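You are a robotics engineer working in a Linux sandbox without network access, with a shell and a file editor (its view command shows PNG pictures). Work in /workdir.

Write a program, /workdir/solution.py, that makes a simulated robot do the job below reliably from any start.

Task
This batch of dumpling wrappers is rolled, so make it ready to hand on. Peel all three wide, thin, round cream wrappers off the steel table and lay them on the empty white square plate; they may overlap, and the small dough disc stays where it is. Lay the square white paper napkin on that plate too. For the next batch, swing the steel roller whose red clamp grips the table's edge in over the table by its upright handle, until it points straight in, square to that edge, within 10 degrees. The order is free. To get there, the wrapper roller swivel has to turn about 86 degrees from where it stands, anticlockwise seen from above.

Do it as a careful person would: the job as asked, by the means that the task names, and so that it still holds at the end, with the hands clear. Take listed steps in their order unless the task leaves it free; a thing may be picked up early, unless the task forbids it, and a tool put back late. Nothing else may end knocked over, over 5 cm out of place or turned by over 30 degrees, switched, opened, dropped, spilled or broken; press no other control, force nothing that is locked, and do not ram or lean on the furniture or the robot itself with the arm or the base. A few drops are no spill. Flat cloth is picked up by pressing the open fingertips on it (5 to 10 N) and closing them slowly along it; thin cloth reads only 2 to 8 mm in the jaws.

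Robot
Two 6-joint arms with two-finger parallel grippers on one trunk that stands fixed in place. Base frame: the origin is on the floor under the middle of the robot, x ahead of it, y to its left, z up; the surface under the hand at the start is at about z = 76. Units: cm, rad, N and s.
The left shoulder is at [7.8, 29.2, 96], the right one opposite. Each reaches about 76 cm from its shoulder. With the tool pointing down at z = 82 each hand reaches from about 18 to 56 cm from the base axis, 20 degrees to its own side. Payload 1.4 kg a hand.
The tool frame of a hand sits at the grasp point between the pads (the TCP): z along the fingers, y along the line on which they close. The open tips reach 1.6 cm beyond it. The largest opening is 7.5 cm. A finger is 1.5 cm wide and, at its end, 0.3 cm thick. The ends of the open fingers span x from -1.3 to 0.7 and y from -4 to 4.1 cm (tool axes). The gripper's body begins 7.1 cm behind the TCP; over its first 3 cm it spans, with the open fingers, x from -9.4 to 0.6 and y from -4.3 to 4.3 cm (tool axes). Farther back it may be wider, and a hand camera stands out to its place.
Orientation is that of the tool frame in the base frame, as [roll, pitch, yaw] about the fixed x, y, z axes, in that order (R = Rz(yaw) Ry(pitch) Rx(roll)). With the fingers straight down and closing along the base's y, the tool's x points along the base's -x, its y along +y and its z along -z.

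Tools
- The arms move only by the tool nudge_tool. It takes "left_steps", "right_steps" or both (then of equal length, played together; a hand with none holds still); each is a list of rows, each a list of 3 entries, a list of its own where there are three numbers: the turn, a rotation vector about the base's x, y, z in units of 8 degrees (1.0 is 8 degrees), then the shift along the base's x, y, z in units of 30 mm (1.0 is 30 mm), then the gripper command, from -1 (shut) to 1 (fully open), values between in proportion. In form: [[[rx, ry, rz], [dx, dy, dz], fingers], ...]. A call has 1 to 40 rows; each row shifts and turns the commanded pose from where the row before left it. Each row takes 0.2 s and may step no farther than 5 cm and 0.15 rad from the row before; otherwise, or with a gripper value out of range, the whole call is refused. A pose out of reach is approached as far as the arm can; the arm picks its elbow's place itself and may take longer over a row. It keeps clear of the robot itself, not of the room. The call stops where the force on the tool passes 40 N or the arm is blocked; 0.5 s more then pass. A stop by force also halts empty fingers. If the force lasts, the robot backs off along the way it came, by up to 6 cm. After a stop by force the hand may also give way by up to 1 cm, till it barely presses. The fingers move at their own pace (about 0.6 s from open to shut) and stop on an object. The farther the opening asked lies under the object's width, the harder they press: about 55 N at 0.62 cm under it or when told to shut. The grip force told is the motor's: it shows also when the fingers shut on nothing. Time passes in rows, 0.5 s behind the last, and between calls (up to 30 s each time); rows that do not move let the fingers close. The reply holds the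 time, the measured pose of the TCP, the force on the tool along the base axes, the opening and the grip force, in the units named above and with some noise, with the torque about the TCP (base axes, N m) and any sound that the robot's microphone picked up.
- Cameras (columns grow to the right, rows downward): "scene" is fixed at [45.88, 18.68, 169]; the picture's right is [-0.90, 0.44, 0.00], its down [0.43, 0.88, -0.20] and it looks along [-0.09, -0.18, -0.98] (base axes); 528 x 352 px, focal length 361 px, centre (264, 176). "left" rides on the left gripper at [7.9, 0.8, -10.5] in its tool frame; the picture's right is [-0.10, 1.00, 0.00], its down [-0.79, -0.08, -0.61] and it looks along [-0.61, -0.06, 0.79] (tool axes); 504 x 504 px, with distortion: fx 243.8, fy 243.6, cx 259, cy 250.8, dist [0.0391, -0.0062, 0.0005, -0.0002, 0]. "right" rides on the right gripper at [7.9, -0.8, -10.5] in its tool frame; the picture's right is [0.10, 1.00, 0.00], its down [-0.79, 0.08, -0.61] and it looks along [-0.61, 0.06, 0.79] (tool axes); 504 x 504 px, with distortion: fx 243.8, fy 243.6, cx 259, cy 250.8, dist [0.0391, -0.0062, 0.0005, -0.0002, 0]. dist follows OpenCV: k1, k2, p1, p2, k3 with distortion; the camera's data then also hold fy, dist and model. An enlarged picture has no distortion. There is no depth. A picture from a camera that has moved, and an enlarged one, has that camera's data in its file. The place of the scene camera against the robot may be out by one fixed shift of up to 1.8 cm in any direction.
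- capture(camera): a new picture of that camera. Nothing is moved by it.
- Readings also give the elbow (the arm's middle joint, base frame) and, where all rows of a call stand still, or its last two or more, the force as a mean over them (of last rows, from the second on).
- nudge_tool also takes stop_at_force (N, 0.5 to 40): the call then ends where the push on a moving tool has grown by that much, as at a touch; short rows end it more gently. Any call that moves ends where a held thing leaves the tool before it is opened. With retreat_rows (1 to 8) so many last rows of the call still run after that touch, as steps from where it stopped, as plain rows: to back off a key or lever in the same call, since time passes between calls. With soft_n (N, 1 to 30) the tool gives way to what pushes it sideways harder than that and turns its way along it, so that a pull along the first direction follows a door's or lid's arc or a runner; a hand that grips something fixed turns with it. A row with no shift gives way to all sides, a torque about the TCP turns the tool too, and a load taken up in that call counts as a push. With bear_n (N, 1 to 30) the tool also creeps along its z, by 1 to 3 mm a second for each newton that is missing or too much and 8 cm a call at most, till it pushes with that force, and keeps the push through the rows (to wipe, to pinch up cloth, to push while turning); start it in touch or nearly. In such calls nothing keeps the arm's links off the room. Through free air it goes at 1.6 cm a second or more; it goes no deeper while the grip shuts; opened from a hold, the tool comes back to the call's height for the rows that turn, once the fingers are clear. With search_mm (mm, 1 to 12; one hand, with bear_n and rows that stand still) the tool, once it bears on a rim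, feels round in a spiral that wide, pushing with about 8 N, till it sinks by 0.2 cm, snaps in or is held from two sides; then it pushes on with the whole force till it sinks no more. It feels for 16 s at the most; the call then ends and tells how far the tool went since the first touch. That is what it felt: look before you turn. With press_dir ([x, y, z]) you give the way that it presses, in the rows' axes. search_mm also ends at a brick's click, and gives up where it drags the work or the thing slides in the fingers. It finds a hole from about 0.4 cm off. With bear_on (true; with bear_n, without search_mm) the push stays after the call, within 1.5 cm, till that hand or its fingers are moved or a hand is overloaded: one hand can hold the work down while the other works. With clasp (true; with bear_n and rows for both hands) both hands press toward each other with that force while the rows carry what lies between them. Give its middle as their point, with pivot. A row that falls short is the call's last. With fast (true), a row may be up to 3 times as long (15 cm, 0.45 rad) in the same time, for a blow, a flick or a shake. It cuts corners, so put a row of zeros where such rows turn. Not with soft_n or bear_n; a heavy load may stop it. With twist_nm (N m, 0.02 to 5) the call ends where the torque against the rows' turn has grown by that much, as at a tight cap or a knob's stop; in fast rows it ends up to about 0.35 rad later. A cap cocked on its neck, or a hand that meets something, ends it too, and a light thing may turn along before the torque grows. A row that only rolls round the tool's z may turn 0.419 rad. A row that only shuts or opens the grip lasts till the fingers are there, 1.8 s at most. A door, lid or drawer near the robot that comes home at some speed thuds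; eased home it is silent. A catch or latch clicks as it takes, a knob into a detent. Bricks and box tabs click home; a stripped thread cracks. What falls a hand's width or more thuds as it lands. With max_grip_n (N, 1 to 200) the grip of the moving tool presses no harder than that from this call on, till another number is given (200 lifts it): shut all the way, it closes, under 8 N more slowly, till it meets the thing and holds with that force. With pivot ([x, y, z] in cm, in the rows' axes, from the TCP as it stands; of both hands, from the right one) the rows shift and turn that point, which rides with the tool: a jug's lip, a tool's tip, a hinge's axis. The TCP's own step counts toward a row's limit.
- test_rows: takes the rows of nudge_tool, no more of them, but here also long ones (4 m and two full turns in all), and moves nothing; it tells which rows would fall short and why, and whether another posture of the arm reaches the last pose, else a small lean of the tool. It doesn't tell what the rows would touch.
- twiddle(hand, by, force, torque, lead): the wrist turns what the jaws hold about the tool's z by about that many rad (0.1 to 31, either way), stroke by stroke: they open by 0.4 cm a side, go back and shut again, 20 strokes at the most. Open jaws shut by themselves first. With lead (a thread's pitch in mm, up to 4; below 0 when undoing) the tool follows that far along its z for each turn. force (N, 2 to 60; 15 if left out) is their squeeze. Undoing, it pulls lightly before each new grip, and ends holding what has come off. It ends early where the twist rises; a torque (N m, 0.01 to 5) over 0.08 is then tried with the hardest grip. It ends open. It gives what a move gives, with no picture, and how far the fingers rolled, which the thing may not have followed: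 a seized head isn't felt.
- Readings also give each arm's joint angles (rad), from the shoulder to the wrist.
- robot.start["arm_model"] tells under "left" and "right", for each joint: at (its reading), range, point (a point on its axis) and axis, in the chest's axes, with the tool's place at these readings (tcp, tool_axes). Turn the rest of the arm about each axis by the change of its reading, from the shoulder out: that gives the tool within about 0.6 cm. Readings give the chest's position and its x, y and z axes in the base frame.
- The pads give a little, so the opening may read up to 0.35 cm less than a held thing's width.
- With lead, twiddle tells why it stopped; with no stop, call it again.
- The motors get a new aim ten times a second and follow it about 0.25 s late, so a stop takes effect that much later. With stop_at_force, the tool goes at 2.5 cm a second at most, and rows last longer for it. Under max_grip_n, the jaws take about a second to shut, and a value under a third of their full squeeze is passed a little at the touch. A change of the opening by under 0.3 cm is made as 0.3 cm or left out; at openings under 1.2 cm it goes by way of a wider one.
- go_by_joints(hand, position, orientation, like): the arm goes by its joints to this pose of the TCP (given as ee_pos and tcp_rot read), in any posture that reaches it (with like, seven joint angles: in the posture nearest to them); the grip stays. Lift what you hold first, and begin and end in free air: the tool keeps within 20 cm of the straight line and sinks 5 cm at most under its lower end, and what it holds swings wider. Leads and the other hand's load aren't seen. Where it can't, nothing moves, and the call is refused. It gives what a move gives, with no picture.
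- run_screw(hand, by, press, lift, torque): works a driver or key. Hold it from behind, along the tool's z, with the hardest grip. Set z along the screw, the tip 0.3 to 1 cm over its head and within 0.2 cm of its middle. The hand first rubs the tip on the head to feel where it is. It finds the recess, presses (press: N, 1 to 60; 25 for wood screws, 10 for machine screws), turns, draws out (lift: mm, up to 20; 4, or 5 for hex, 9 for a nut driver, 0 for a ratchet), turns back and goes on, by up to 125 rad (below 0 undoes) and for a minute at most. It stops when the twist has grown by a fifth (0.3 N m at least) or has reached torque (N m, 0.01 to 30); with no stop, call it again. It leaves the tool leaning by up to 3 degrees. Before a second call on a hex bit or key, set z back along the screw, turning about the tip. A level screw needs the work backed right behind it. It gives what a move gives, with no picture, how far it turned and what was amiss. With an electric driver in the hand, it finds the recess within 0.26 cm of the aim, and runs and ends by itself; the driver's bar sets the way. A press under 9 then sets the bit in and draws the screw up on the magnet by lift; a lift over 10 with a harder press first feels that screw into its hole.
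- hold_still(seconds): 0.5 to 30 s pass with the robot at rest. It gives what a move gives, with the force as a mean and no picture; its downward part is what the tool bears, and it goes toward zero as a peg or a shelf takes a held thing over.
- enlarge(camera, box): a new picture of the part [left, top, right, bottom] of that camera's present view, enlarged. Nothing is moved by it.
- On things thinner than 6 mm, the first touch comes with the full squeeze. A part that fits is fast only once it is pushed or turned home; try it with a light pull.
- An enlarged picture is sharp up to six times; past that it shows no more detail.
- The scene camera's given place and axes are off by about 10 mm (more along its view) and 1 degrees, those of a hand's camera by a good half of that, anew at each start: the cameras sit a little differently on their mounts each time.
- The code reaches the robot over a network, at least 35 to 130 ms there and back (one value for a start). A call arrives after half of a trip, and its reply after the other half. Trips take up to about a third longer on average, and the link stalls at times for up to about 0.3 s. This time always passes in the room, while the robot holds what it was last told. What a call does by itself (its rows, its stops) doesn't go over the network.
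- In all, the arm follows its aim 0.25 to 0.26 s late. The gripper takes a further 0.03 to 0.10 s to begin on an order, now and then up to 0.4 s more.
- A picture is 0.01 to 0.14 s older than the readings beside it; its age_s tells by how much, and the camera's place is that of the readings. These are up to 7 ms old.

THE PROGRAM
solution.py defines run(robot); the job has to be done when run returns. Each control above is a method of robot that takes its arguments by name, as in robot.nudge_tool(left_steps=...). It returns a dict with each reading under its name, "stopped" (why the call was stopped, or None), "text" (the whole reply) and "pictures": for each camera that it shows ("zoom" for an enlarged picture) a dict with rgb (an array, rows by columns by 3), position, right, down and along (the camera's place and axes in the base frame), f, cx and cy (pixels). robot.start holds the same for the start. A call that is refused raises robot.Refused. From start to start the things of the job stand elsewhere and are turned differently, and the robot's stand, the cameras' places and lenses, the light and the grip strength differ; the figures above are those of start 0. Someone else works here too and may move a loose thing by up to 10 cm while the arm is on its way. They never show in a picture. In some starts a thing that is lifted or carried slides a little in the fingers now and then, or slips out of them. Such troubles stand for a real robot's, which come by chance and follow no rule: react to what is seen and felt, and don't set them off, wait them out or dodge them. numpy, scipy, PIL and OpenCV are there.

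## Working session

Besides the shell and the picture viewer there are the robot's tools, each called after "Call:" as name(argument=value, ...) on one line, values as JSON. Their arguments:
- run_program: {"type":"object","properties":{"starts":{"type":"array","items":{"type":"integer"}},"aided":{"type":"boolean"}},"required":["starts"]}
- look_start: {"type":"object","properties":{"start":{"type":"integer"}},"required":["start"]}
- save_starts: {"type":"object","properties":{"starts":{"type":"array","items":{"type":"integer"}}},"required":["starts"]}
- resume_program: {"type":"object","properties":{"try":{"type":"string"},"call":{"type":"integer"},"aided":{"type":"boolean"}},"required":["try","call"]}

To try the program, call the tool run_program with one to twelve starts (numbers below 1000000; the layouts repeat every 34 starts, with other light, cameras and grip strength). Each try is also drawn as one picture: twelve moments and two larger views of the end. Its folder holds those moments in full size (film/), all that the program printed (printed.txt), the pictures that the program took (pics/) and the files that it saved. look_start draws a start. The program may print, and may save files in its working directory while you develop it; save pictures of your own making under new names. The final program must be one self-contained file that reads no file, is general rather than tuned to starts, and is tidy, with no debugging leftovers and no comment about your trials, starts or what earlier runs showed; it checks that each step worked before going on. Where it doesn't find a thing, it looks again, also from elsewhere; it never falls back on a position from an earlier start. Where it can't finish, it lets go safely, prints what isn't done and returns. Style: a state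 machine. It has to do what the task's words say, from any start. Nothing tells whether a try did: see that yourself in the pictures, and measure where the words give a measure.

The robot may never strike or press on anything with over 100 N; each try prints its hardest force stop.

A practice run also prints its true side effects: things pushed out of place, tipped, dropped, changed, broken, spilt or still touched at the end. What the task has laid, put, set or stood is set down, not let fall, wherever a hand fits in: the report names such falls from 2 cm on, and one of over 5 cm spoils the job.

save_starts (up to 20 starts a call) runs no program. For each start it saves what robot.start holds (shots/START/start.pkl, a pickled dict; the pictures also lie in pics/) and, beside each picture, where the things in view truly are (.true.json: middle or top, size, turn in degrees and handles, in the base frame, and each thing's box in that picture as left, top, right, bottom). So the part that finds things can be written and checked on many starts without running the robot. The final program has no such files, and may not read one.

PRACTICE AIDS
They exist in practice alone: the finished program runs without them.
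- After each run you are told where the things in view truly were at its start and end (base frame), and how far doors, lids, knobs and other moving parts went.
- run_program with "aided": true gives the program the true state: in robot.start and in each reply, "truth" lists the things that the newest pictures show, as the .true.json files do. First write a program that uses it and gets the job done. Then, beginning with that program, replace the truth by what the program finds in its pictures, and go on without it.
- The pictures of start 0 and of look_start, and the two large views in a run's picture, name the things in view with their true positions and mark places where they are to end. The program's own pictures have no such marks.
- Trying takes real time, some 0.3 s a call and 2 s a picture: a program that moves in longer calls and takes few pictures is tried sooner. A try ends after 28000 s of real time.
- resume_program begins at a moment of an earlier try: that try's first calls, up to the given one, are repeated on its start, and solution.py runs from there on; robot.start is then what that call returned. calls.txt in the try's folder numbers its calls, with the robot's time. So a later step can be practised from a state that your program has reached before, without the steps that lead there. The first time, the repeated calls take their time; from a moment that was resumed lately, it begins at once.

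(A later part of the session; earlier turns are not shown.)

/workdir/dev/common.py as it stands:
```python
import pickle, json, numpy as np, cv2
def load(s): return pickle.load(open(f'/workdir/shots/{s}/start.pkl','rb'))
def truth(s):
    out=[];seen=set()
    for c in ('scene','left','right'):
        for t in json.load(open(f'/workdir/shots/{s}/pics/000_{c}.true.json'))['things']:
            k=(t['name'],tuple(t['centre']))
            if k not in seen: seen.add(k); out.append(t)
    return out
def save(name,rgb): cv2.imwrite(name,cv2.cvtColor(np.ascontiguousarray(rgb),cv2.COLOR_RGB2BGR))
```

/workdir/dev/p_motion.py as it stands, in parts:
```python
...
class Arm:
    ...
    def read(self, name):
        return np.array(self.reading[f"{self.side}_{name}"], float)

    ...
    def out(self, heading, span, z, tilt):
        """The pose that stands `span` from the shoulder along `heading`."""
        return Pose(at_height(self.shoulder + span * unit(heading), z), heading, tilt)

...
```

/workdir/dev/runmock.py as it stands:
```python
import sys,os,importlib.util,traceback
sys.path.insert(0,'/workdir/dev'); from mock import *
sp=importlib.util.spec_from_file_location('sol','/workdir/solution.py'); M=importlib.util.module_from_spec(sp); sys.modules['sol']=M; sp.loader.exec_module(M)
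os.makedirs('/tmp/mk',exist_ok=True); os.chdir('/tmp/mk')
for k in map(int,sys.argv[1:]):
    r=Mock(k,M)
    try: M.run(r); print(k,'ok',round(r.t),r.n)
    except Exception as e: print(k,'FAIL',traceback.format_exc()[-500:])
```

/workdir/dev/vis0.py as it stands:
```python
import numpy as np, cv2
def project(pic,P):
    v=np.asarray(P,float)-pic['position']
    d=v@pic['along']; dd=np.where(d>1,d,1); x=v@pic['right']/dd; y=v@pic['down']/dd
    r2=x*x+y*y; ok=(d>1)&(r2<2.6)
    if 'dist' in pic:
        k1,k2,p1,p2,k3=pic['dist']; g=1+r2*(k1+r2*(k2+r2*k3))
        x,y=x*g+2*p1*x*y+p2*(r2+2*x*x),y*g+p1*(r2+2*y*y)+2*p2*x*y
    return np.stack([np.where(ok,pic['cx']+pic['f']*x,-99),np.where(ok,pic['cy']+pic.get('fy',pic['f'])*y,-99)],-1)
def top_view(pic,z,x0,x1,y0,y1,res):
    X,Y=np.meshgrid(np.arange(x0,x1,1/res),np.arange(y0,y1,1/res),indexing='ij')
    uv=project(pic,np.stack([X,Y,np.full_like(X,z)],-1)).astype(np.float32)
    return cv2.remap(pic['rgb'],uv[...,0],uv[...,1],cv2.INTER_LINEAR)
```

View /workdir/dev/v.png

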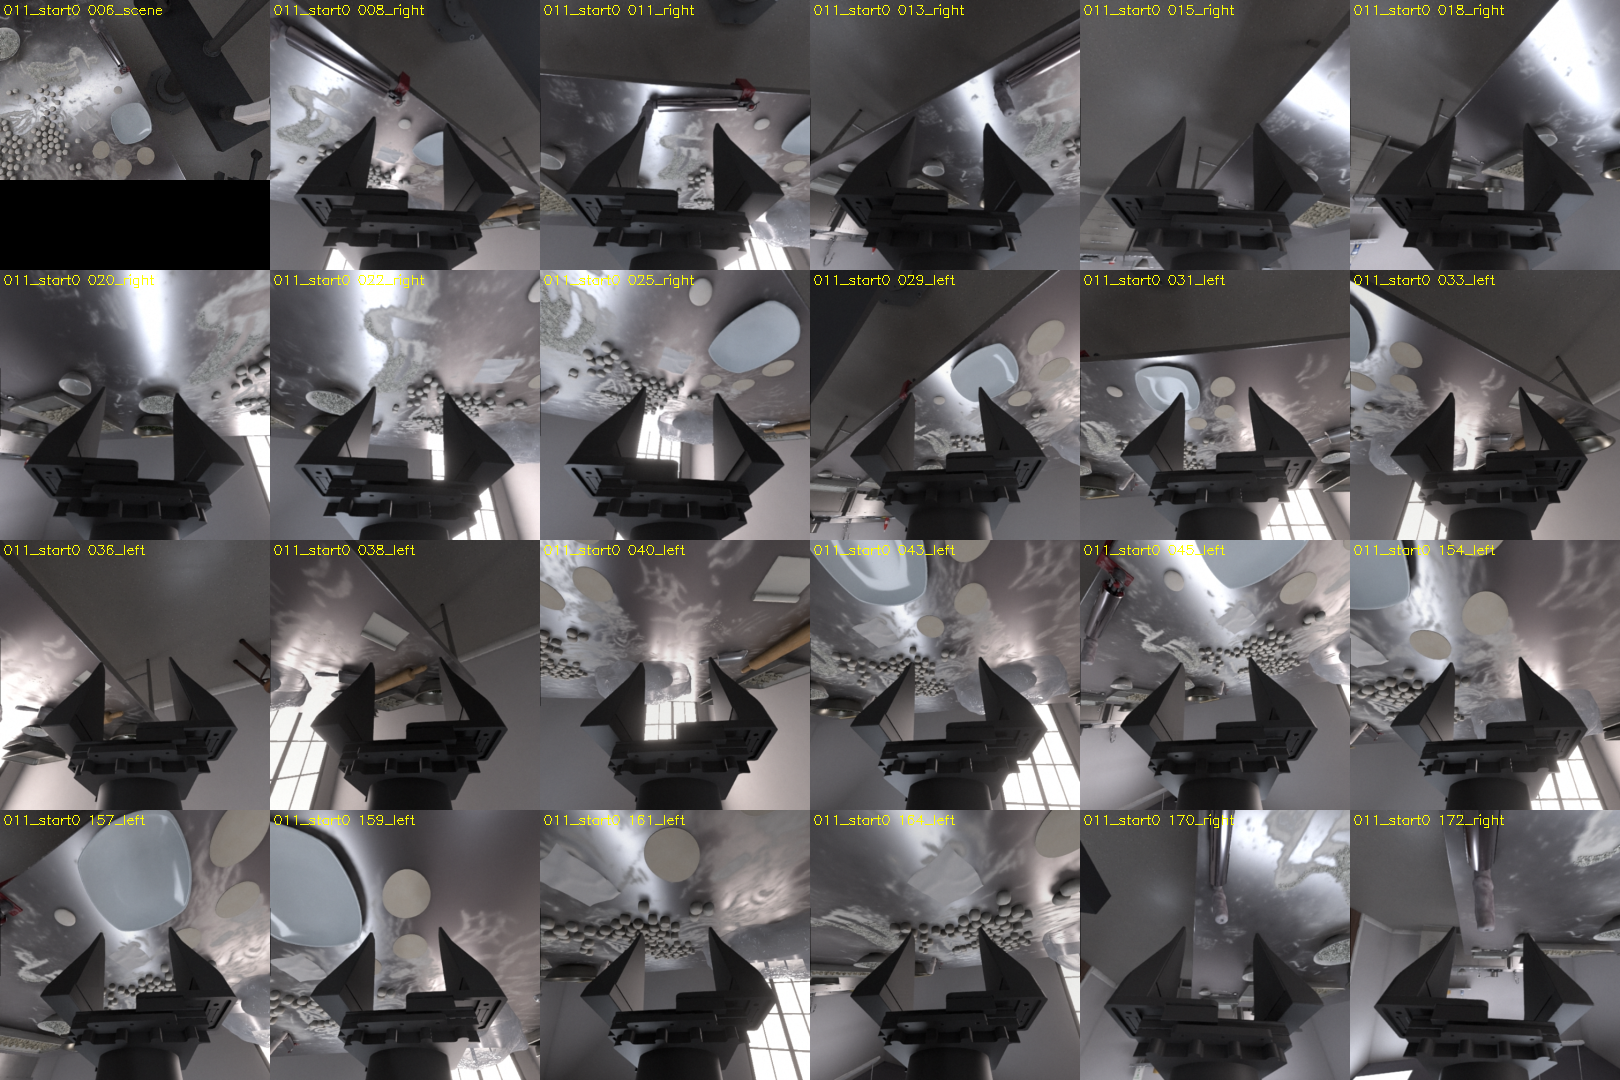

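Call:
run_program(starts=[36,77,20,23,24,52,61,21,65,121], aided=true)

```text
start 36: the program ran to its end; ended at 73 s after 53 calls; force stops 0; side effects: none; picture: runs/012_start36/film.png
truly, at the start (base frame, cm): finished dumpling wrapper middle [64.0, 31.0, 76.1], its own corners [[61.2, 33.9, 76.1], [61.2, 28.3, 76.1], [66.9, 28.0, 76.1], [66.8, 33.7, 76.1]], 100% lying open; plate of wrappers middle [49.7, 14.9, 77.0], turned -165.0 degrees; finished dumpling wrapper middle [52.0, 31.0, 76.1], its own corners [[49.1, 33.9, 76.1], [49.2, 28.2, 76.1], [55.0, 28.0, 76.1], [54.9, 33.9, 76.1]], 100% lying open; finished dumpling wrapper middle [70.0, 19.0, 76.1], its own corners [[67.2, 22.0, 76.1], [66.9, 16.1, 76.1], [73.1, 16.5, 76.1], [73.0, 21.8, 76.1]], 100% lying open; paper napkin middle [70.0, 2.0, 76.1], its own corners [[63.9, 5.5, 76.0], [65.9, -3.7, 76.0], [75.5, -1.9, 76.0], [73.7, 7.4, 76.1]], 100% lying open; wrapper roller swivel middle [42.6, -12.1, 78.1], turned to 0.0 degrees (shut 0.0, open 360.0); wrapper roller middle [44.0, -25.6, 78.0], turned to 0.0 degrees (shut 0.0, open 360.0); dough disc middle [50.0, -4.0, 76.5]; wrapper roller handle middle [45.8, -38.0, 81.7], turned to -0.0 degrees (shut 0.0, open 30.0)
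truly, at the end (base frame, cm): finished dumpling wrapper middle [64.0, 31.0, 76.1], its own corners [[61.2, 33.9, 76.1], [61.2, 28.3, 76.1], [66.9, 28.0, 76.1], [66.8, 33.7, 76.1]], 100% lying open; plate of wrappers middle [49.7, 14.9, 77.0], turned -165.0 degrees; finished dumpling wrapper middle [52.0, 31.0, 76.1], its own corners [[49.1, 33.9, 76.1], [49.2, 28.2, 76.1], [55.0, 28.0, 76.1], [54.9, 33.9, 76.1]], 100% lying open; finished dumpling wrapper middle [70.0, 19.0, 76.1], its own corners [[67.2, 22.0, 76.1], [66.9, 16.1, 76.1], [73.1, 16.5, 76.1], [73.0, 21.8, 76.1]], 100% lying open; paper napkin middle [70.0, 2.0, 76.1], its own corners [[63.9, 5.5, 76.0], [65.9, -3.7, 76.0], [75.5, -1.9, 76.0], [73.7, 7.4, 76.1]], 100% lying open; wrapper roller swivel middle [42.6, -12.1, 78.1], turned to 0.0 degrees (shut 0.0, open 360.0); wrapper roller handle middle [45.8, -38.0, 81.7], turned to -0.0 degrees (shut 0.0, open 30.0); wrapper roller middle [44.0, -25.6, 78.0], turned to 0.0 degrees (shut 0.0, open 360.0); dough disc middle [50.0, -4.0, 76.5]; dough piece middle [75.2, -17.9, 77.2]; dough piece middle [76.5, -15.3, 77.3]; dough piece middle [82.2, -22.4, 77.2]; dough piece middle [80.8, -16.7, 77.1]; dough piece middle [82.9, -18.8, 77.1]; dough piece middle [79.9, -11.8, 77.2]; dough piece middle [85.4, -21.6, 77.1]
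truly, parts that move: wrapper roller swivel turns from 0 (shut) to 360 (open) degrees: 0 at the start, 0 to 0 on the way, 0 at the end; wrapper roller turns from 0 (shut) to 360 (open) degrees: 0 at the start, 0 to 0 on the way, 0 at the end; wrapper roller handle turns from 0 (shut) to 30 (open) degrees: -0 at the start, -0 to -0 on the way, -0 at the end

start 77: the program ran to its end; ended at 84 s after 159 calls; force stops 0; side effects: none; picture: runs/012_start77/film.png
truly, at the start (base frame, cm): finished dumpling wrapper middle [64.0, 36.0, 76.1], its own corners [[61.2, 38.9, 76.1], [61.2, 33.3, 76.1], [66.9, 33.0, 76.1], [66.8, 38.7, 76.1]], 100% lying open; plate of wrappers middle [50.5, 19.1, 77.0], turned 98.0 degrees; finished dumpling wrapper middle [52.0, 36.0, 76.1], its own corners [[49.1, 38.9, 76.1], [49.2, 33.2, 76.1], [55.0, 33.0, 76.1], [54.9, 38.9, 76.1]], 100% lying open; finished dumpling wrapper middle [70.0, 24.0, 76.1], its own corners [[67.2, 27.0, 76.1], [66.9, 21.1, 76.1], [73.1, 21.5, 76.1], [73.0, 26.8, 76.1]], 100% lying open; paper napkin middle [70.0, 7.0, 76.1], its own corners [[63.9, 10.5, 76.0], [65.9, 1.3, 76.0], [75.5, 3.1, 76.0], [73.7, 12.4, 76.1]], 100% lying open; wrapper roller swivel middle [42.6, -7.1, 78.1], turned to 0.0 degrees (shut 0.0, open 360.0); wrapper roller middle [44.0, -20.6, 78.0], turned to 0.0 degrees (shut 0.0, open 360.0); wrapper roller handle middle [45.8, -33.0, 81.7], turned to -0.0 degrees (shut 0.0, open 30.0); dough disc middle [50.0, 1.0, 76.5]; dough piece middle [75.2, -12.9, 77.2]; dough piece middle [77.9, 14.9, 77.2]
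truly, at the end (base frame, cm): finished dumpling wrapper middle [64.0, 36.0, 76.1], its own corners [[61.2, 38.9, 76.1], [61.2, 33.3, 76.1], [66.9, 33.0, 76.1], [66.8, 38.7, 76.1]], 100% lying open; plate of wrappers middle [50.5, 19.1, 77.0], turned 98.0 degrees; finished dumpling wrapper middle [52.0, 36.0, 76.1], its own corners [[49.1, 38.9, 76.1], [49.2, 33.2, 76.1], [55.0, 33.0, 76.1], [54.9, 38.9, 76.1]], 100% lying open; finished dumpling wrapper middle [70.0, 24.0, 76.1], its own corners [[67.2, 27.0, 76.1], [66.9, 21.1, 76.1], [73.1, 21.5, 76.1], [73.0, 26.8, 76.1]], 100% lying open; paper napkin middle [70.0, 7.0, 76.1], its own corners [[63.9, 10.5, 76.0], [65.9, 1.3, 76.0], [75.5, 3.1, 76.0], [73.7, 12.4, 76.1]], 100% lying open; wrapper roller swivel middle [42.6, -7.1, 78.1], turned to 0.0 degrees (shut 0.0, open 360.0); wrapper roller handle middle [45.8, -33.0, 81.7], turned to -0.0 degrees (shut 0.0, open 30.0); wrapper roller middle [44.0, -20.6, 78.0], turned to 0.0 degrees (shut 0.0, open 360.0); dough disc middle [50.0, 1.0, 76.5]; dough piece middle [75.2, -12.9, 77.2]; dough piece middle [76.6, -10.3, 77.3]; dough piece middle [82.2, -17.4, 77.2]; dough piece middle [80.8, -11.7, 77.1]; dough piece middle [82.9, -13.8, 77.1]; dough piece middle [79.9, -6.8, 77.2]; dough piece middle [85.4, -16.6, 77.1]
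truly, parts that move: wrapper roller swivel turns from 0 (shut) to 360 (open) degrees: 0 at the start, 0 to 0 on the way, 0 at the end; wrapper roller turns from 0 (shut) to 360 (open) degrees: 0 at the start, 0 to 0 on the way, 0 at the end; wrapper roller handle turns from 0 (shut) to 30 (open) degrees: -0 at the start, -0 to -0 on the way, -0 at the end

start 20: the program ran to its end; ended at 74 s after 53 calls; force stops 0; side effects: none; picture: runs/012_start20/film.png
truly, at the start (base frame, cm): finished dumpling wrapper middle [59.0, 26.0, 76.1], its own corners [[56.2, 28.9, 76.1], [56.2, 23.3, 76.1], [61.9, 23.0, 76.1], [61.8, 28.7, 76.1]], 100% lying open; plate of wrappers middle [48.4, 10.8, 77.0], turned 6.0 degrees; finished dumpling wrapper middle [47.0, 26.0, 76.1], its own corners [[44.1, 28.9, 76.1], [44.2, 23.2, 76.1], [50.0, 23.0, 76.1], [49.9, 28.9, 76.1]], 100% lying open; finished dumpling wrapper middle [65.0, 14.0, 76.1], its own corners [[62.2, 17.0, 76.1], [61.9, 11.1, 76.1], [68.1, 11.5, 76.1], [68.0, 16.8, 76.1]], 100% lying open; paper napkin middle [65.0, -3.0, 76.1], its own corners [[58.9, 0.5, 76.0], [60.9, -8.7, 76.0], [70.5, -6.9, 76.0], [68.7, 2.4, 76.1]], 100% lying open; wrapper roller swivel middle [37.6, -17.1, 78.1], turned to 0.0 degrees (shut 0.0, open 360.0); wrapper roller middle [39.0, -30.6, 78.0], turned to 0.0 degrees (shut 0.0, open 360.0); wrapper roller handle middle [40.8, -43.0, 81.7], turned to -0.0 degrees (shut 0.0, open 30.0); dough disc middle [45.0, -9.0, 76.5]
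truly, at the end (base frame, cm): finished dumpling wrapper middle [59.0, 26.0, 76.1], its own corners [[56.2, 28.9, 76.1], [56.2, 23.3, 76.1], [61.9, 23.0, 76.1], [61.8, 28.7, 76.1]], 100% lying open; plate of wrappers middle [48.4, 10.8, 77.0], turned 6.0 degrees; finished dumpling wrapper middle [47.0, 26.0, 76.1], its own corners [[44.1, 28.9, 76.1], [44.2, 23.2, 76.1], [50.0, 23.0, 76.1], [49.9, 28.9, 76.1]], 100% lying open; finished dumpling wrapper middle [65.0, 14.0, 76.1], its own corners [[62.2, 17.0, 76.1], [61.9, 11.1, 76.1], [68.1, 11.5, 76.1], [68.0, 16.8, 76.1]], 100% lying open; paper napkin middle [65.0, -3.0, 76.1], its own corners [[58.9, 0.5, 76.0], [60.9, -8.7, 76.0], [70.5, -6.9, 76.0], [68.7, 2.4, 76.1]], 100% lying open; wrapper roller swivel middle [37.6, -17.1, 78.1], turned to 0.0 degrees (shut 0.0, open 360.0); wrapper roller handle middle [40.8, -43.0, 81.7], turned to -0.0 degrees (shut 0.0, open 30.0); wrapper roller middle [39.0, -30.6, 78.0], turned to 0.0 degrees (shut 0.0, open 360.0); dough disc middle [45.0, -9.0, 76.5]; dough piece middle [70.2, -22.9, 77.2]; dough piece middle [71.5, -20.3, 77.3]; dough piece middle [77.2, -27.4, 77.2]; dough piece middle [75.8, -21.7, 77.1]; dough piece middle [77.9, -23.8, 77.1]; dough piece middle [74.9, -16.8, 77.2]; dough piece middle [80.4, -26.6, 77.1]
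truly, parts that move: wrapper roller swivel turns from 0 (shut) to 360 (open) degrees: 0 at the start, 0 to 0 on the way, 0 at the end; wrapper roller turns from 0 (shut) to 360 (open) degrees: 0 at the start, 0 to 0 on the way, 0 at the end; wrapper roller handle turns from 0 (shut) to 30 (open) degrees: -0 at the start, -0 to -0 on the way, -0 at the end

start 23: the program crashed; ended at 63 s after 46 calls; force stops 0; side effects: none; picture: runs/012_start23/film.png
truly, at the start (base frame, cm): finished dumpling wrapper middle [23.3, 67.2, 76.1], its own corners [[19.3, 67.2, 76.1], [23.3, 63.3, 76.1], [27.5, 67.1, 76.1], [23.4, 71.1, 76.1]], 100% lying open; plate of wrappers middle [25.5, 41.4, 77.0], turned -129.0 degrees; finished dumpling wrapper middle [14.8, 58.7, 76.1], its own corners [[10.7, 58.7, 76.1], [14.8, 54.8, 76.1], [19.1, 58.7, 76.1], [14.8, 62.7, 76.1]], 100% lying open; finished dumpling wrapper middle [36.0, 62.9, 76.1], its own corners [[32.0, 63.1, 76.1], [35.9, 58.7, 76.1], [40.0, 63.4, 76.1], [36.2, 67.1, 76.1]], 100% lying open; paper napkin middle [48.1, 51.0, 76.1], its own corners [[41.3, 49.1, 76.0], [49.2, 44.0, 76.0], [54.7, 52.1, 76.0], [46.8, 57.4, 76.1]], 100% lying open; wrapper roller swivel middle [38.7, 21.6, 78.1], turned to 0.0 degrees (shut 0.0, open 360.0); dough disc middle [38.2, 32.5, 76.5]; wrapper roller middle [49.2, 13.1, 78.0], turned to 0.0 degrees (shut 0.0, open 360.0); wrapper roller handle middle [59.3, 5.6, 81.7], turned to -0.0 degrees (shut 0.0, open 30.0); dough piece middle [48.0, 62.1, 77.2]
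truly, at the end (base frame, cm): finished dumpling wrapper middle [23.3, 67.2, 76.1], its own corners [[19.3, 67.2, 76.1], [23.3, 63.3, 76.1], [27.5, 67.1, 76.1], [23.4, 71.1, 76.1]], 100% lying open; plate of wrappers middle [25.5, 41.4, 77.0], turned -129.0 degrees; finished dumpling wrapper middle [14.8, 58.7, 76.1], its own corners [[10.7, 58.7, 76.1], [14.8, 54.8, 76.1], [19.1, 58.7, 76.1], [14.8, 62.7, 76.1]], 100% lying open; finished dumpling wrapper middle [36.0, 62.9, 76.1], its own corners [[32.0, 63.1, 76.1], [35.9, 58.7, 76.1], [40.0, 63.4, 76.1], [36.2, 67.1, 76.1]], 100% lying open; paper napkin middle [48.1, 51.0, 76.1], its own corners [[41.3, 49.1, 76.0], [49.2, 44.0, 76.0], [54.7, 52.1, 76.0], [46.8, 57.4, 76.1]], 100% lying open; wrapper roller swivel middle [38.7, 21.6, 78.1], turned to 0.0 degrees (shut 0.0, open 360.0); dough piece middle [48.0, 62.1, 77.2]; dough piece middle [55.1, 59.5, 77.2]; dough piece middle [58.5, 58.0, 77.2]; dough piece middle [55.9, 62.9, 77.2]; dough disc middle [38.2, 32.5, 76.5]; dough piece middle [59.0, 62.1, 77.2]; dough piece middle [63.7, 55.6, 77.2]; dough piece middle [64.8, 48.2, 77.2]; dough piece middle [62.4, 59.3, 77.1]; dough piece middle [51.7, 68.9, 77.3]
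truly, parts that move: wrapper roller swivel turns from 0 (shut) to 360 (open) degrees: 0 at the start, 0 to 0 on the way, 0 at the end; wrapper roller turns from 0 (shut) to 360 (open) degrees: 0 at the start, 0 to 0 on the way, 0 at the end; wrapper roller handle turns from 0 (shut) to 30 (open) degrees: -0 at the start, -0 to -0 on the way, -0 at the end
Traceback (most recent call last):
  File "solution.py", line 338, in run
    piv=np.array([t['pivot'] for t in T if 'swivel' in t['name']][0]); a0=bearing([t['axis'] for t in T if t['name']=='wrapper roller'][0])
                                                                                  ~~~~~~~~~~~~~~~~~~~~~~~~~~~~~~~~~~~~~~~~~~~~~~~~~~~~~^^^
IndexError: list index out of range

start 24: the program ran to its end; ended at 72 s after 53 calls; force stops 0; side effects: none; picture: runs/012_start24/film.png
truly, at the start (base frame, cm): finished dumpling wrapper middle [19.8, 70.7, 76.1], its own corners [[15.8, 70.8, 76.1], [19.8, 66.8, 76.1], [23.9, 70.7, 76.1], [19.9, 74.7, 76.1]], 100% lying open; plate of wrappers middle [23.1, 47.6, 77.0], turned 20.0 degrees; finished dumpling wrapper middle [11.3, 62.2, 76.1], its own corners [[7.2, 62.2, 76.1], [11.3, 58.3, 76.1], [15.6, 62.2, 76.1], [11.3, 66.3, 76.1]], 100% lying open; finished dumpling wrapper middle [32.5, 66.5, 76.1], its own corners [[28.4, 66.6, 76.1], [32.4, 62.3, 76.1], [36.5, 66.9, 76.1], [32.6, 70.6, 76.1]], 100% lying open; paper napkin middle [44.5, 54.5, 76.1], its own corners [[37.8, 52.6, 76.0], [45.7, 47.5, 76.0], [51.2, 55.6, 76.0], [43.3, 60.9, 76.1]], 100% lying open; wrapper roller swivel middle [35.2, 25.1, 78.1], turned to 0.0 degrees (shut 0.0, open 360.0); dough disc middle [34.6, 36.0, 76.5]; wrapper roller middle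 [45.7, 16.6, 78.0], turned to 0.0 degrees (shut 0.0, open 360.0); dough piece middle [44.5, 65.6, 77.2]; dough piece middle [51.6, 63.0, 77.2]; wrapper roller handle middle [55.8, 9.1, 81.7], turned to -0.0 degrees (shut 0.0, open 30.0); dough piece middle [61.4, 46.9, 77.3]; dough piece middle [55.0, 61.5, 77.2]; dough piece middle [62.3, 44.1, 77.2]; dough piece middle [61.3, 51.7, 77.2]; dough piece middle [48.5, 69.1, 77.2]
truly, at the end (base frame, cm): finished dumpling wrapper middle [19.8, 70.7, 76.1], its own corners [[15.8, 70.8, 76.1], [19.8, 66.8, 76.1], [23.9, 70.7, 76.1], [19.9, 74.7, 76.1]], 100% lying open; plate of wrappers middle [23.1, 47.6, 77.0], turned 20.0 degrees; finished dumpling wrapper middle [11.3, 62.2, 76.1], its own corners [[7.2, 62.2, 76.1], [11.3, 58.3, 76.1], [15.6, 62.2, 76.1], [11.3, 66.3, 76.1]], 100% lying open; finished dumpling wrapper middle [32.5, 66.5, 76.1], its own corners [[28.4, 66.6, 76.1], [32.4, 62.3, 76.1], [36.5, 66.9, 76.1], [32.6, 70.6, 76.1]], 100% lying open; paper napkin middle [44.5, 54.5, 76.1], its own corners [[37.8, 52.6, 76.0], [45.7, 47.5, 76.0], [51.2, 55.6, 76.0], [43.3, 60.9, 76.1]], 100% lying open; wrapper roller swivel middle [35.2, 25.1, 78.1], turned to 0.0 degrees (shut 0.0, open 360.0); wrapper roller handle middle [55.8, 9.1, 81.7], turned to -0.0 degrees (shut 0.0, open 30.0); wrapper roller middle [45.7, 16.6, 78.0], turned to 0.0 degrees (shut 0.0, open 360.0); dough disc middle [34.6, 36.0, 76.5]
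truly, parts that move: wrapper roller swivel turns from 0 (shut) to 360 (open) degrees: 0 at the start, 0 to 0 on the way, 0 at the end; wrapper roller turns from 0 (shut) to 360 (open) degrees: 0 at the start, 0 to 0 on the way, 0 at the end; wrapper roller handle turns from 0 (shut) to 30 (open) degrees: -0 at the start, -0 to -0 on the way, -0 at the end

start 52: the program ran to its end; ended at 75 s after 53 calls; force stops 0; side effects: none; picture: runs/012_start52/film.png
truly, at the start (base frame, cm): finished dumpling wrapper middle [19.8, 70.7, 76.1], its own corners [[15.8, 70.8, 76.1], [19.8, 66.8, 76.1], [23.9, 70.7, 76.1], [19.9, 74.7, 76.1]], 100% lying open; plate of wrappers middle [22.9, 49.4, 77.0], turned -139.0 degrees; finished dumpling wrapper middle [11.3, 62.2, 76.1], its own corners [[7.2, 62.2, 76.1], [11.3, 58.3, 76.1], [15.6, 62.2, 76.1], [11.3, 66.3, 76.1]], 100% lying open; finished dumpling wrapper middle [32.5, 66.5, 76.1], its own corners [[28.4, 66.6, 76.1], [32.4, 62.3, 76.1], [36.5, 66.9, 76.1], [32.6, 70.6, 76.1]], 100% lying open; paper napkin middle [44.5, 54.5, 76.1], its own corners [[37.8, 52.6, 76.0], [45.7, 47.5, 76.0], [51.2, 55.6, 76.0], [43.3, 60.9, 76.1]], 100% lying open; wrapper roller swivel middle [35.2, 25.1, 78.1], turned to 0.0 degrees (shut 0.0, open 360.0); dough disc middle [34.6, 36.0, 76.5]; wrapper roller middle [45.7, 16.6, 78.0], turned to 0.0 degrees (shut 0.0, open 360.0); wrapper roller handle middle [55.8, 9.1, 81.7], turned to -0.0 degrees (shut 0.0, open 30.0); dough piece middle [62.3, 44.1, 77.2]; dough piece middle [61.4, 46.9, 77.3]
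truly, at the end (base frame, cm): finished dumpling wrapper middle [19.8, 70.7, 76.1], its own corners [[15.8, 70.8, 76.1], [19.8, 66.8, 76.1], [23.9, 70.7, 76.1], [19.9, 74.7, 76.1]], 100% lying open; plate of wrappers middle [22.9, 49.4, 77.0], turned -139.0 degrees; finished dumpling wrapper middle [11.3, 62.2, 76.1], its own corners [[7.2, 62.2, 76.1], [11.3, 58.3, 76.1], [15.6, 62.2, 76.1], [11.3, 66.3, 76.1]], 100% lying open; finished dumpling wrapper middle [32.5, 66.5, 76.1], its own corners [[28.4, 66.6, 76.1], [32.4, 62.3, 76.1], [36.5, 66.9, 76.1], [32.6, 70.6, 76.1]], 100% lying open; paper napkin middle [44.5, 54.5, 76.1], its own corners [[37.8, 52.6, 76.0], [45.7, 47.5, 76.0], [51.2, 55.6, 76.0], [43.3, 60.9, 76.1]], 100% lying open; wrapper roller swivel middle [35.2, 25.1, 78.1], turned to 0.0 degrees (shut 0.0, open 360.0); wrapper roller handle middle [55.8, 9.1, 81.7], turned to -0.0 degrees (shut 0.0, open 30.0); wrapper roller middle [45.7, 16.6, 78.0], turned to 0.0 degrees (shut 0.0, open 360.0); dough disc middle [34.6, 36.0, 76.5]; dough piece middle [62.3, 44.1, 77.2]; dough piece middle [61.4, 46.9, 77.3]; dough piece middle [70.4, 45.8, 77.2]; dough piece middle [65.4, 48.9, 77.1]; dough piece middle [68.4, 48.9, 77.1]; dough piece middle [61.3, 51.7, 77.2]; dough piece middle [72.1, 48.6, 77.1]
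truly, parts that move: wrapper roller swivel turns from 0 (shut) to 360 (open) degrees: 0 at the start, 0 to 0 on the way, 0 at the end; wrapper roller turns from 0 (shut) to 360 (open) degrees: 0 at the start, 0 to 0 on the way, 0 at the end; wrapper roller handle turns from 0 (shut) to 30 (open) degrees: -0 at the start, -0 to -0 on the way, -0 at the end

start 61: the program crashed; ended at 67 s after 47 calls; force stops 0; side effects: none; picture: runs/012_start61/film.png
truly, at the start (base frame, cm): finished dumpling wrapper middle [23.3, 60.1, 76.1], its own corners [[19.3, 60.2, 76.1], [23.3, 56.2, 76.1], [27.5, 60.0, 76.1], [23.4, 64.1, 76.1]], 100% lying open; plate of wrappers middle [26.6, 33.4, 77.0], turned 139.0 degrees; finished dumpling wrapper middle [14.8, 51.6, 76.1], its own corners [[10.7, 51.6, 76.1], [14.8, 47.7, 76.1], [19.1, 51.6, 76.1], [14.8, 55.7, 76.1]], 100% lying open; finished dumpling wrapper middle [36.1, 55.9, 76.1], its own corners [[32.0, 56.0, 76.1], [35.9, 51.7, 76.1], [40.0, 56.3, 76.1], [36.2, 60.0, 76.1]], 100% lying open; paper napkin middle [48.1, 43.9, 76.1], its own corners [[41.3, 42.0, 76.0], [49.2, 36.9, 76.0], [54.7, 45.0, 76.0], [46.9, 50.3, 76.1]], 100% lying open; wrapper roller swivel middle [38.7, 14.5, 78.1], turned to 0.0 degrees (shut 0.0, open 360.0); wrapper roller middle [49.2, 6.0, 78.0], turned to 0.0 degrees (shut 0.0, open 360.0); dough disc middle [38.2, 25.4, 76.5]; dough piece middle [48.0, 55.0, 77.2]; wrapper roller handle middle [59.3, -1.5, 81.7], turned to -0.0 degrees (shut 0.0, open 30.0); dough piece middle [55.2, 52.4, 77.2]; dough piece middle [52.0, 58.5, 77.2]; dough piece middle [43.3, 65.7, 77.1]; dough piece middle [58.5, 50.9, 77.2]; dough piece middle [56.0, 55.8, 77.2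]; dough piece middle [51.7, 61.8, 77.3]
truly, at the end (base frame, cm): finished dumpling wrapper middle [23.3, 60.1, 76.1], its own corners [[19.3, 60.2, 76.1], [23.3, 56.2, 76.1], [27.5, 60.0, 76.1], [23.4, 64.1, 76.1]], 100% lying open; plate of wrappers middle [26.6, 33.4, 77.0], turned 139.0 degrees; finished dumpling wrapper middle [14.8, 51.6, 76.1], its own corners [[10.7, 51.6, 76.1], [14.8, 47.7, 76.1], [19.1, 51.6, 76.1], [14.8, 55.7, 76.1]], 100% lying open; finished dumpling wrapper middle [36.1, 55.9, 76.1], its own corners [[32.0, 56.0, 76.1], [35.9, 51.7, 76.1], [40.0, 56.3, 76.1], [36.2, 60.0, 76.1]], 100% lying open; paper napkin middle [48.1, 43.9, 76.1], its own corners [[41.3, 42.0, 76.0], [49.2, 36.9, 76.0], [54.7, 45.0, 76.0], [46.9, 50.3, 76.1]], 100% lying open; wrapper roller swivel middle [38.7, 14.5, 78.1], turned to 0.0 degrees (shut 0.0, open 360.0); dough piece middle [48.0, 55.0, 77.2]; dough piece middle [55.2, 52.4, 77.2]; dough piece middle [58.5, 50.9, 77.2]; dough piece middle [52.0, 58.5, 77.2]; dough piece middle [56.0, 55.8, 77.2]; dough piece middle [59.0, 55.0, 77.2]; dough disc middle [38.2, 25.4, 76.5]; dough piece middle [63.7, 48.6, 77.2]; dough piece middle [51.7, 61.8, 77.3]; dough piece middle [57.9, 58.2, 77.3]
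truly, parts that move: wrapper roller swivel turns from 0 (shut) to 360 (open) degrees: 0 at the start, 0 to 0 on the way, 0 at the end; wrapper roller turns from 0 (shut) to 360 (open) degrees: 0 at the start, 0 to 0 on the way, 0 at the end; wrapper roller handle turns from 0 (shut) to 30 (open) degrees: -0 at the start, -0 to -0 on the way, -0 at the end
Traceback (most recent call last):
  File "solution.py", line 338, in run
    piv=np.array([t['pivot'] for t in T if 'swivel' in t['name']][0]); a0=bearing([t['axis'] for t in T if t['name']=='wrapper roller'][0])
                                                                                  ~~~~~~~~~~~~~~~~~~~~~~~~~~~~~~~~~~~~~~~~~~~~~~~~~~~~~^^^
IndexError: list index out of range

start 21: the program ran to its end; ended at 71 s after 53 calls; force stops 0; side effects: none; picture: runs/012_start21/film.png
truly, at the start (base frame, cm): finished dumpling wrapper middle [54.0, 31.0, 76.1], its own corners [[51.2, 33.9, 76.1], [51.2, 28.3, 76.1], [56.9, 28.0, 76.1], [56.8, 33.7, 76.1]], 100% lying open; plate of wrappers middle [38.6, 14.0, 77.0], turned -167.0 degrees; finished dumpling wrapper middle [42.0, 31.0, 76.1], its own corners [[39.1, 33.9, 76.1], [39.2, 28.2, 76.1], [45.0, 28.0, 76.1], [44.9, 33.9, 76.1]], 100% lying open; finished dumpling wrapper middle [60.0, 19.0, 76.1], its own corners [[57.2, 22.0, 76.1], [56.9, 16.1, 76.1], [63.1, 16.5, 76.1], [63.0, 21.8, 76.1]], 100% lying open; paper napkin middle [60.0, 2.0, 76.1], its own corners [[53.9, 5.5, 76.0], [55.9, -3.7, 76.0], [65.5, -1.9, 76.0], [63.7, 7.4, 76.1]], 100% lying open; wrapper roller swivel middle [32.6, -12.1, 78.1], turned to 0.0 degrees (shut 0.0, open 360.0); wrapper roller middle [34.0, -25.6, 78.0], turned to 0.0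 degrees (shut 0.0, open 360.0); wrapper roller handle middle [35.8, -38.0, 81.7], turned to -0.0 degrees (shut 0.0, open 30.0); dough disc middle [40.0, -4.0, 76.5]; dough piece middle [65.2, -17.9, 77.2]; dough piece middle [66.5, -15.3, 77.3]; dough piece middle [70.8, -16.7, 77.1]; dough piece middle [69.9, -11.8, 77.2]
truly, at the end (base frame, cm): finished dumpling wrapper middle [54.0, 31.0, 76.1], its own corners [[51.2, 33.9, 76.1], [51.2, 28.3, 76.1], [56.9, 28.0, 76.1], [56.8, 33.7, 76.1]], 100% lying open; plate of wrappers middle [38.6, 14.0, 77.0], turned -167.0 degrees; finished dumpling wrapper middle [42.0, 31.0, 76.1], its own corners [[39.1, 33.9, 76.1], [39.2, 28.2, 76.1], [45.0, 28.0, 76.1], [44.9, 33.9, 76.1]], 100% lying open; finished dumpling wrapper middle [60.0, 19.0, 76.1], its own corners [[57.2, 22.0, 76.1], [56.9, 16.1, 76.1], [63.1, 16.5, 76.1], [63.0, 21.8, 76.1]], 100% lying open; paper napkin middle [60.0, 2.0, 76.1], its own corners [[53.9, 5.5, 76.0], [55.9, -3.7, 76.0], [65.5, -1.9, 76.0], [63.7, 7.4, 76.1]], 100% lying open; wrapper roller swivel middle [32.6, -12.1, 78.1], turned to 0.0 degrees (shut 0.0, open 360.0); wrapper roller handle middle [35.8, -38.0, 81.7], turned to -0.0 degrees (shut 0.0, open 30.0); wrapper roller middle [34.0, -25.6, 78.0], turned to 0.0 degrees (shut 0.0, open 360.0); dough piece middle [65.2, -17.9, 77.2]; dough disc middle [40.0, -4.0, 76.5]; dough piece middle [66.5, -15.3, 77.3]; dough piece middle [72.2, -22.4, 77.2]; dough piece middle [70.8, -16.7, 77.1]; dough piece middle [72.9, -18.8, 77.1]; dough piece middle [69.9, -11.8, 77.2]; dough piece middle [75.4, -21.6, 77.1]
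truly, parts that move: wrapper roller swivel turns from 0 (shut) to 360 (open) degrees: 0 at the start, 0 to 0 on the way, 0 at the end; wrapper roller turns from 0 (shut) to 360 (open) degrees: 0 at the start, 0 to 0 on the way, 0 at the end; wrapper roller handle turns from 0 (shut) to 30 (open) degrees: -0 at the start, -0 to -0 on the way, -0 at the end

start 65: the program ran to its end; ended at 76 s after 54 calls; force stops 0; side effects: none; picture: runs/012_start65/film.png
truly, at the start (base frame, cm): finished dumpling wrapper middle [59.0, 36.0, 76.1], its own corners [[56.2, 38.9, 76.1], [56.2, 33.3, 76.1], [61.9, 33.0, 76.1], [61.8, 38.7, 76.1]], 100% lying open; plate of wrappers middle [45.0, 20.3, 77.0], turned 95.0 degrees; finished dumpling wrapper middle [47.0, 36.0, 76.1], its own corners [[44.1, 38.9, 76.1], [44.2, 33.2, 76.1], [50.0, 33.0, 76.1], [49.9, 38.9, 76.1]], 100% lying open; finished dumpling wrapper middle [65.0, 24.0, 76.1], its own corners [[62.2, 27.0, 76.1], [61.9, 21.1, 76.1], [68.1, 21.5, 76.1], [68.0, 26.8, 76.1]], 100% lying open; paper napkin middle [65.0, 7.0, 76.1], its own corners [[58.9, 10.5, 76.0], [60.9, 1.3, 76.0], [70.5, 3.1, 76.0], [68.7, 12.4, 76.1]], 100% lying open; wrapper roller swivel middle [37.6, -7.1, 78.1], turned to 0.0 degrees (shut 0.0, open 360.0); dough disc middle [45.0, 1.0, 76.5]; wrapper roller middle [39.0, -20.6, 78.0], turned to 0.0 degrees (shut 0.0, open 360.0); wrapper roller handle middle [40.8, -33.0, 81.7], turned to -0.0 degrees (shut 0.0, open 30.0); dough piece middle [72.9, 14.9, 77.2]; dough piece middle [76.1, 8.1, 77.2]; dough piece middle [77.3, 4.6, 77.2]
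truly, at the end (base frame, cm): finished dumpling wrapper middle [59.0, 36.0, 76.1], its own corners [[56.2, 38.9, 76.1], [56.2, 33.3, 76.1], [61.9, 33.0, 76.1], [61.8, 38.7, 76.1]], 100% lying open; plate of wrappers middle [45.0, 20.3, 77.0], turned 95.0 degrees; finished dumpling wrapper middle [47.0, 36.0, 76.1], its own corners [[44.1, 38.9, 76.1], [44.2, 33.2, 76.1], [50.0, 33.0, 76.1], [49.9, 38.9, 76.1]], 100% lying open; finished dumpling wrapper middle [65.0, 24.0, 76.1], its own corners [[62.2, 27.0, 76.1], [61.9, 21.1, 76.1], [68.1, 21.5, 76.1], [68.0, 26.8, 76.1]], 100% lying open; paper napkin middle [65.0, 7.0, 76.1], its own corners [[58.9, 10.5, 76.0], [60.9, 1.3, 76.0], [70.5, 3.1, 76.0], [68.7, 12.4, 76.1]], 100% lying open; wrapper roller swivel middle [37.6, -7.1, 78.1], turned to 0.0 degrees (shut 0.0, open 360.0); wrapper roller handle middle [40.8, -33.0, 81.7], turned to -0.0 degrees (shut 0.0, open 30.0); wrapper roller middle [39.0, -20.6, 78.0], turned to 0.0 degrees (shut 0.0, open 360.0); dough disc middle [45.0, 1.0, 76.5]; dough piece middle [70.2, -12.9, 77.2]; dough piece middle [71.6, -10.3, 77.3]; dough piece middle [77.2, -17.4, 77.2]; dough piece middle [75.8, -11.7, 77.1]; dough piece middle [77.9, -13.8, 77.1]; dough piece middle [74.9, -6.8, 77.2]; dough piece middle [80.4, -16.6, 77.1]
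truly, parts that move: wrapper roller swivel turns from 0 (shut) to 360 (open) degrees: 0 at the start, 0 to 0 on the way, 0 at the end; wrapper roller turns from 0 (shut) to 360 (open) degrees: 0 at the start, 0 to 0 on the way, 0 at the end; wrapper roller handle turns from 0 (shut) to 30 (open) degrees: -0 at the start, -0 to -0 on the way, -0 at the end

start 121: the program ran to its end; ended at 73 s after 54 calls; force stops 0; side effects: none; picture: runs/012_start121/film.png
truly, at the start (base frame, cm): finished dumpling wrapper middle [64.0, 31.0, 76.1], its own corners [[61.2, 33.9, 76.1], [61.2, 28.3, 76.1], [66.9, 28.0, 76.1], [66.8, 33.7, 76.1]], 100% lying open; plate of wrappers middle [48.8, 11.0, 77.0], turned -68.0 degrees; finished dumpling wrapper middle [52.0, 31.0, 76.1], its own corners [[49.1, 33.9, 76.1], [49.2, 28.2, 76.1], [55.0, 28.0, 76.1], [54.9, 33.9, 76.1]], 100% lying open; finished dumpling wrapper middle [70.0, 19.0, 76.1], its own corners [[67.2, 22.0, 76.1], [66.9, 16.1, 76.1], [73.1, 16.5, 76.1], [73.0, 21.8, 76.1]], 100% lying open; paper napkin middle [70.0, 2.0, 76.1], its own corners [[63.9, 5.5, 76.0], [65.9, -3.7, 76.0], [75.5, -1.9, 76.0], [73.7, 7.4, 76.1]], 100% lying open; wrapper roller swivel middle [42.6, -12.1, 78.1], turned to 0.0 degrees (shut 0.0, open 360.0); wrapper roller middle [44.0, -25.6, 78.0], turned to 0.0 degrees (shut 0.0, open 360.0); dough disc middle [50.0, -4.0, 76.5]; wrapper roller handle middle [45.8, -38.0, 81.7], turned to -0.0 degrees (shut 0.0, open 30.0)
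truly, at the end (base frame, cm): finished dumpling wrapper middle [64.0, 31.0, 76.1], its own corners [[61.2, 33.9, 76.1], [61.2, 28.3, 76.1], [66.9, 28.0, 76.1], [66.8, 33.7, 76.1]], 100% lying open; plate of wrappers middle [48.8, 11.0, 77.0], turned -68.0 degrees; finished dumpling wrapper middle [52.0, 31.0, 76.1], its own corners [[49.1, 33.9, 76.1], [49.2, 28.2, 76.1], [55.0, 28.0, 76.1], [54.9, 33.9, 76.1]], 100% lying open; finished dumpling wrapper middle [70.0, 19.0, 76.1], its own corners [[67.2, 22.0, 76.1], [66.9, 16.1, 76.1], [73.1, 16.5, 76.1], [73.0, 21.8, 76.1]], 100% lying open; paper napkin middle [70.0, 2.0, 76.1], its own corners [[63.9, 5.5, 76.0], [65.9, -3.7, 76.0], [75.5, -1.9, 76.0], [73.7, 7.4, 76.1]], 100% lying open; wrapper roller swivel middle [42.6, -12.1, 78.1], turned to 0.0 degrees (shut 0.0, open 360.0); wrapper roller handle middle [45.8, -38.0, 81.7], turned to -0.0 degrees (shut 0.0, open 30.0); wrapper roller middle [44.0, -25.6, 78.0], turned to 0.0 degrees (shut 0.0, open 360.0); dough disc middle [50.0, -4.0, 76.5]; dough piece middle [75.2, -17.9, 77.2]; dough piece middle [76.5, -15.3, 77.3]; dough piece middle [82.2, -22.4, 77.2]; dough piece middle [80.8, -16.7, 77.1]; dough piece middle [79.9, -11.8, 77.2]
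truly, parts that move: wrapper roller swivel turns from 0 (shut) to 360 (open) degrees: 0 at the start, 0 to 0 on the way, 0 at the end; wrapper roller turns from 0 (shut) to 360 (open) degrees: 0 at the start, 0 to 0 on the way, 0 at the end; wrapper roller handle turns from 0 (shut) to 30 (open) degrees: -0 at the start, -0 to -0 on the way, -0 at the end
```

```bash
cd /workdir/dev
cat > data.py <<'E'
import pickle,glob,cv2,numpy as np,os
from common import *
def parts(*names):
    return ''.join(open('/workdir/dev/'+n+'.py').read() for n in names)
SETS={0:'011_start0',**{s:f'012_start{s}' for s in (36,77,20,23,24,52,61,21,65,121)}}
def entries(run):
    d='/workdir/runs/'+SETS.get(run,str(run)); start=pickle.load(open(d+'/start.pkl','rb')); out=[]
    pngs=sorted((f for f in glob.glob(d+'/pics/*.png') if not os.path.basename(f).startswith('000_')),key=lambda f:int(os.path.basename(f).split('_')[0]))
    with open(d+'/log.pkl','rb') as f:
        while True:
            try: out.append(pickle.load(f))
            except EOFError: break
    last=start; k=0; pics=[]
    for e in out:
        if e['pics']:
            (cam,p),=e['pics'].items(); assert cam in pngs[k],(cam,pngs[k]); p=dict(p,rgb=cv2.imread(pngs[k])[...,::-1].copy())
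            pics.append(dict(cam=cam,pic=p,r=last,tag=e['tag'],file=pngs[k],truth=e['r'].get('truth'))); k+=1
        elif 'left_ee_pos' in e['r']: last=e['r']
    return start,pics,out
class Rob:
    def __init__(s,start): s.start=start
E
cat > t12.py <<'E'
from data import *; from mont import mont
ims=[]
for s in (0,20,23,77,61,121):
    st,P,_=entries(s)
    for side in ('left','right'):
        A=np.array([p['pic']['rgb'] for p in P if p['cam']==side and p['tag']=='survey']).astype(float).mean(-1)
        m=np.sort(A,0)[-2]
        ims.append((f'{s} {side}',cv2.cvtColor(cv2.resize(np.clip(m[190:310,150:370]*1.5,0,255).astype(np.uint8),None,fx=2,fy=2),cv2.COLOR_GRAY2BGR)))
cv2.imwrite('v.png',np.vstack([np.hstack([i[1] for i in ims[k:k+4]]) for k in (0,4,8)]))
from vis0 import project
from scipy.spatial.transform import Rotation
st,P,_=entries(0)
for p in P[1],P[10]:
    s=p['cam']; R=Rotation.from_euler('xyz',p['r'][s+'_tcp_rot']).as_matrix(); c=np.array(p['r'][s+'_ee_pos'])
    print(s,[project(p['pic'],c+R@np.array(v)).round(1) for v in ((0,-3.75,1.6),(0,3.75,1.6),(-.5,-3.9,1.6),(.5,-3.9,1.6))])
E
python3 t12.py
```

```text
right [array([194.5, 227.5]), array([320.9, 237.7]), array([192.5, 234.4]), array([191.3, 219.9])]
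left [array([194.8, 236.9]), array([320.7, 226.4]), array([194.5, 243.7]), array([190.1, 230.1])]
```

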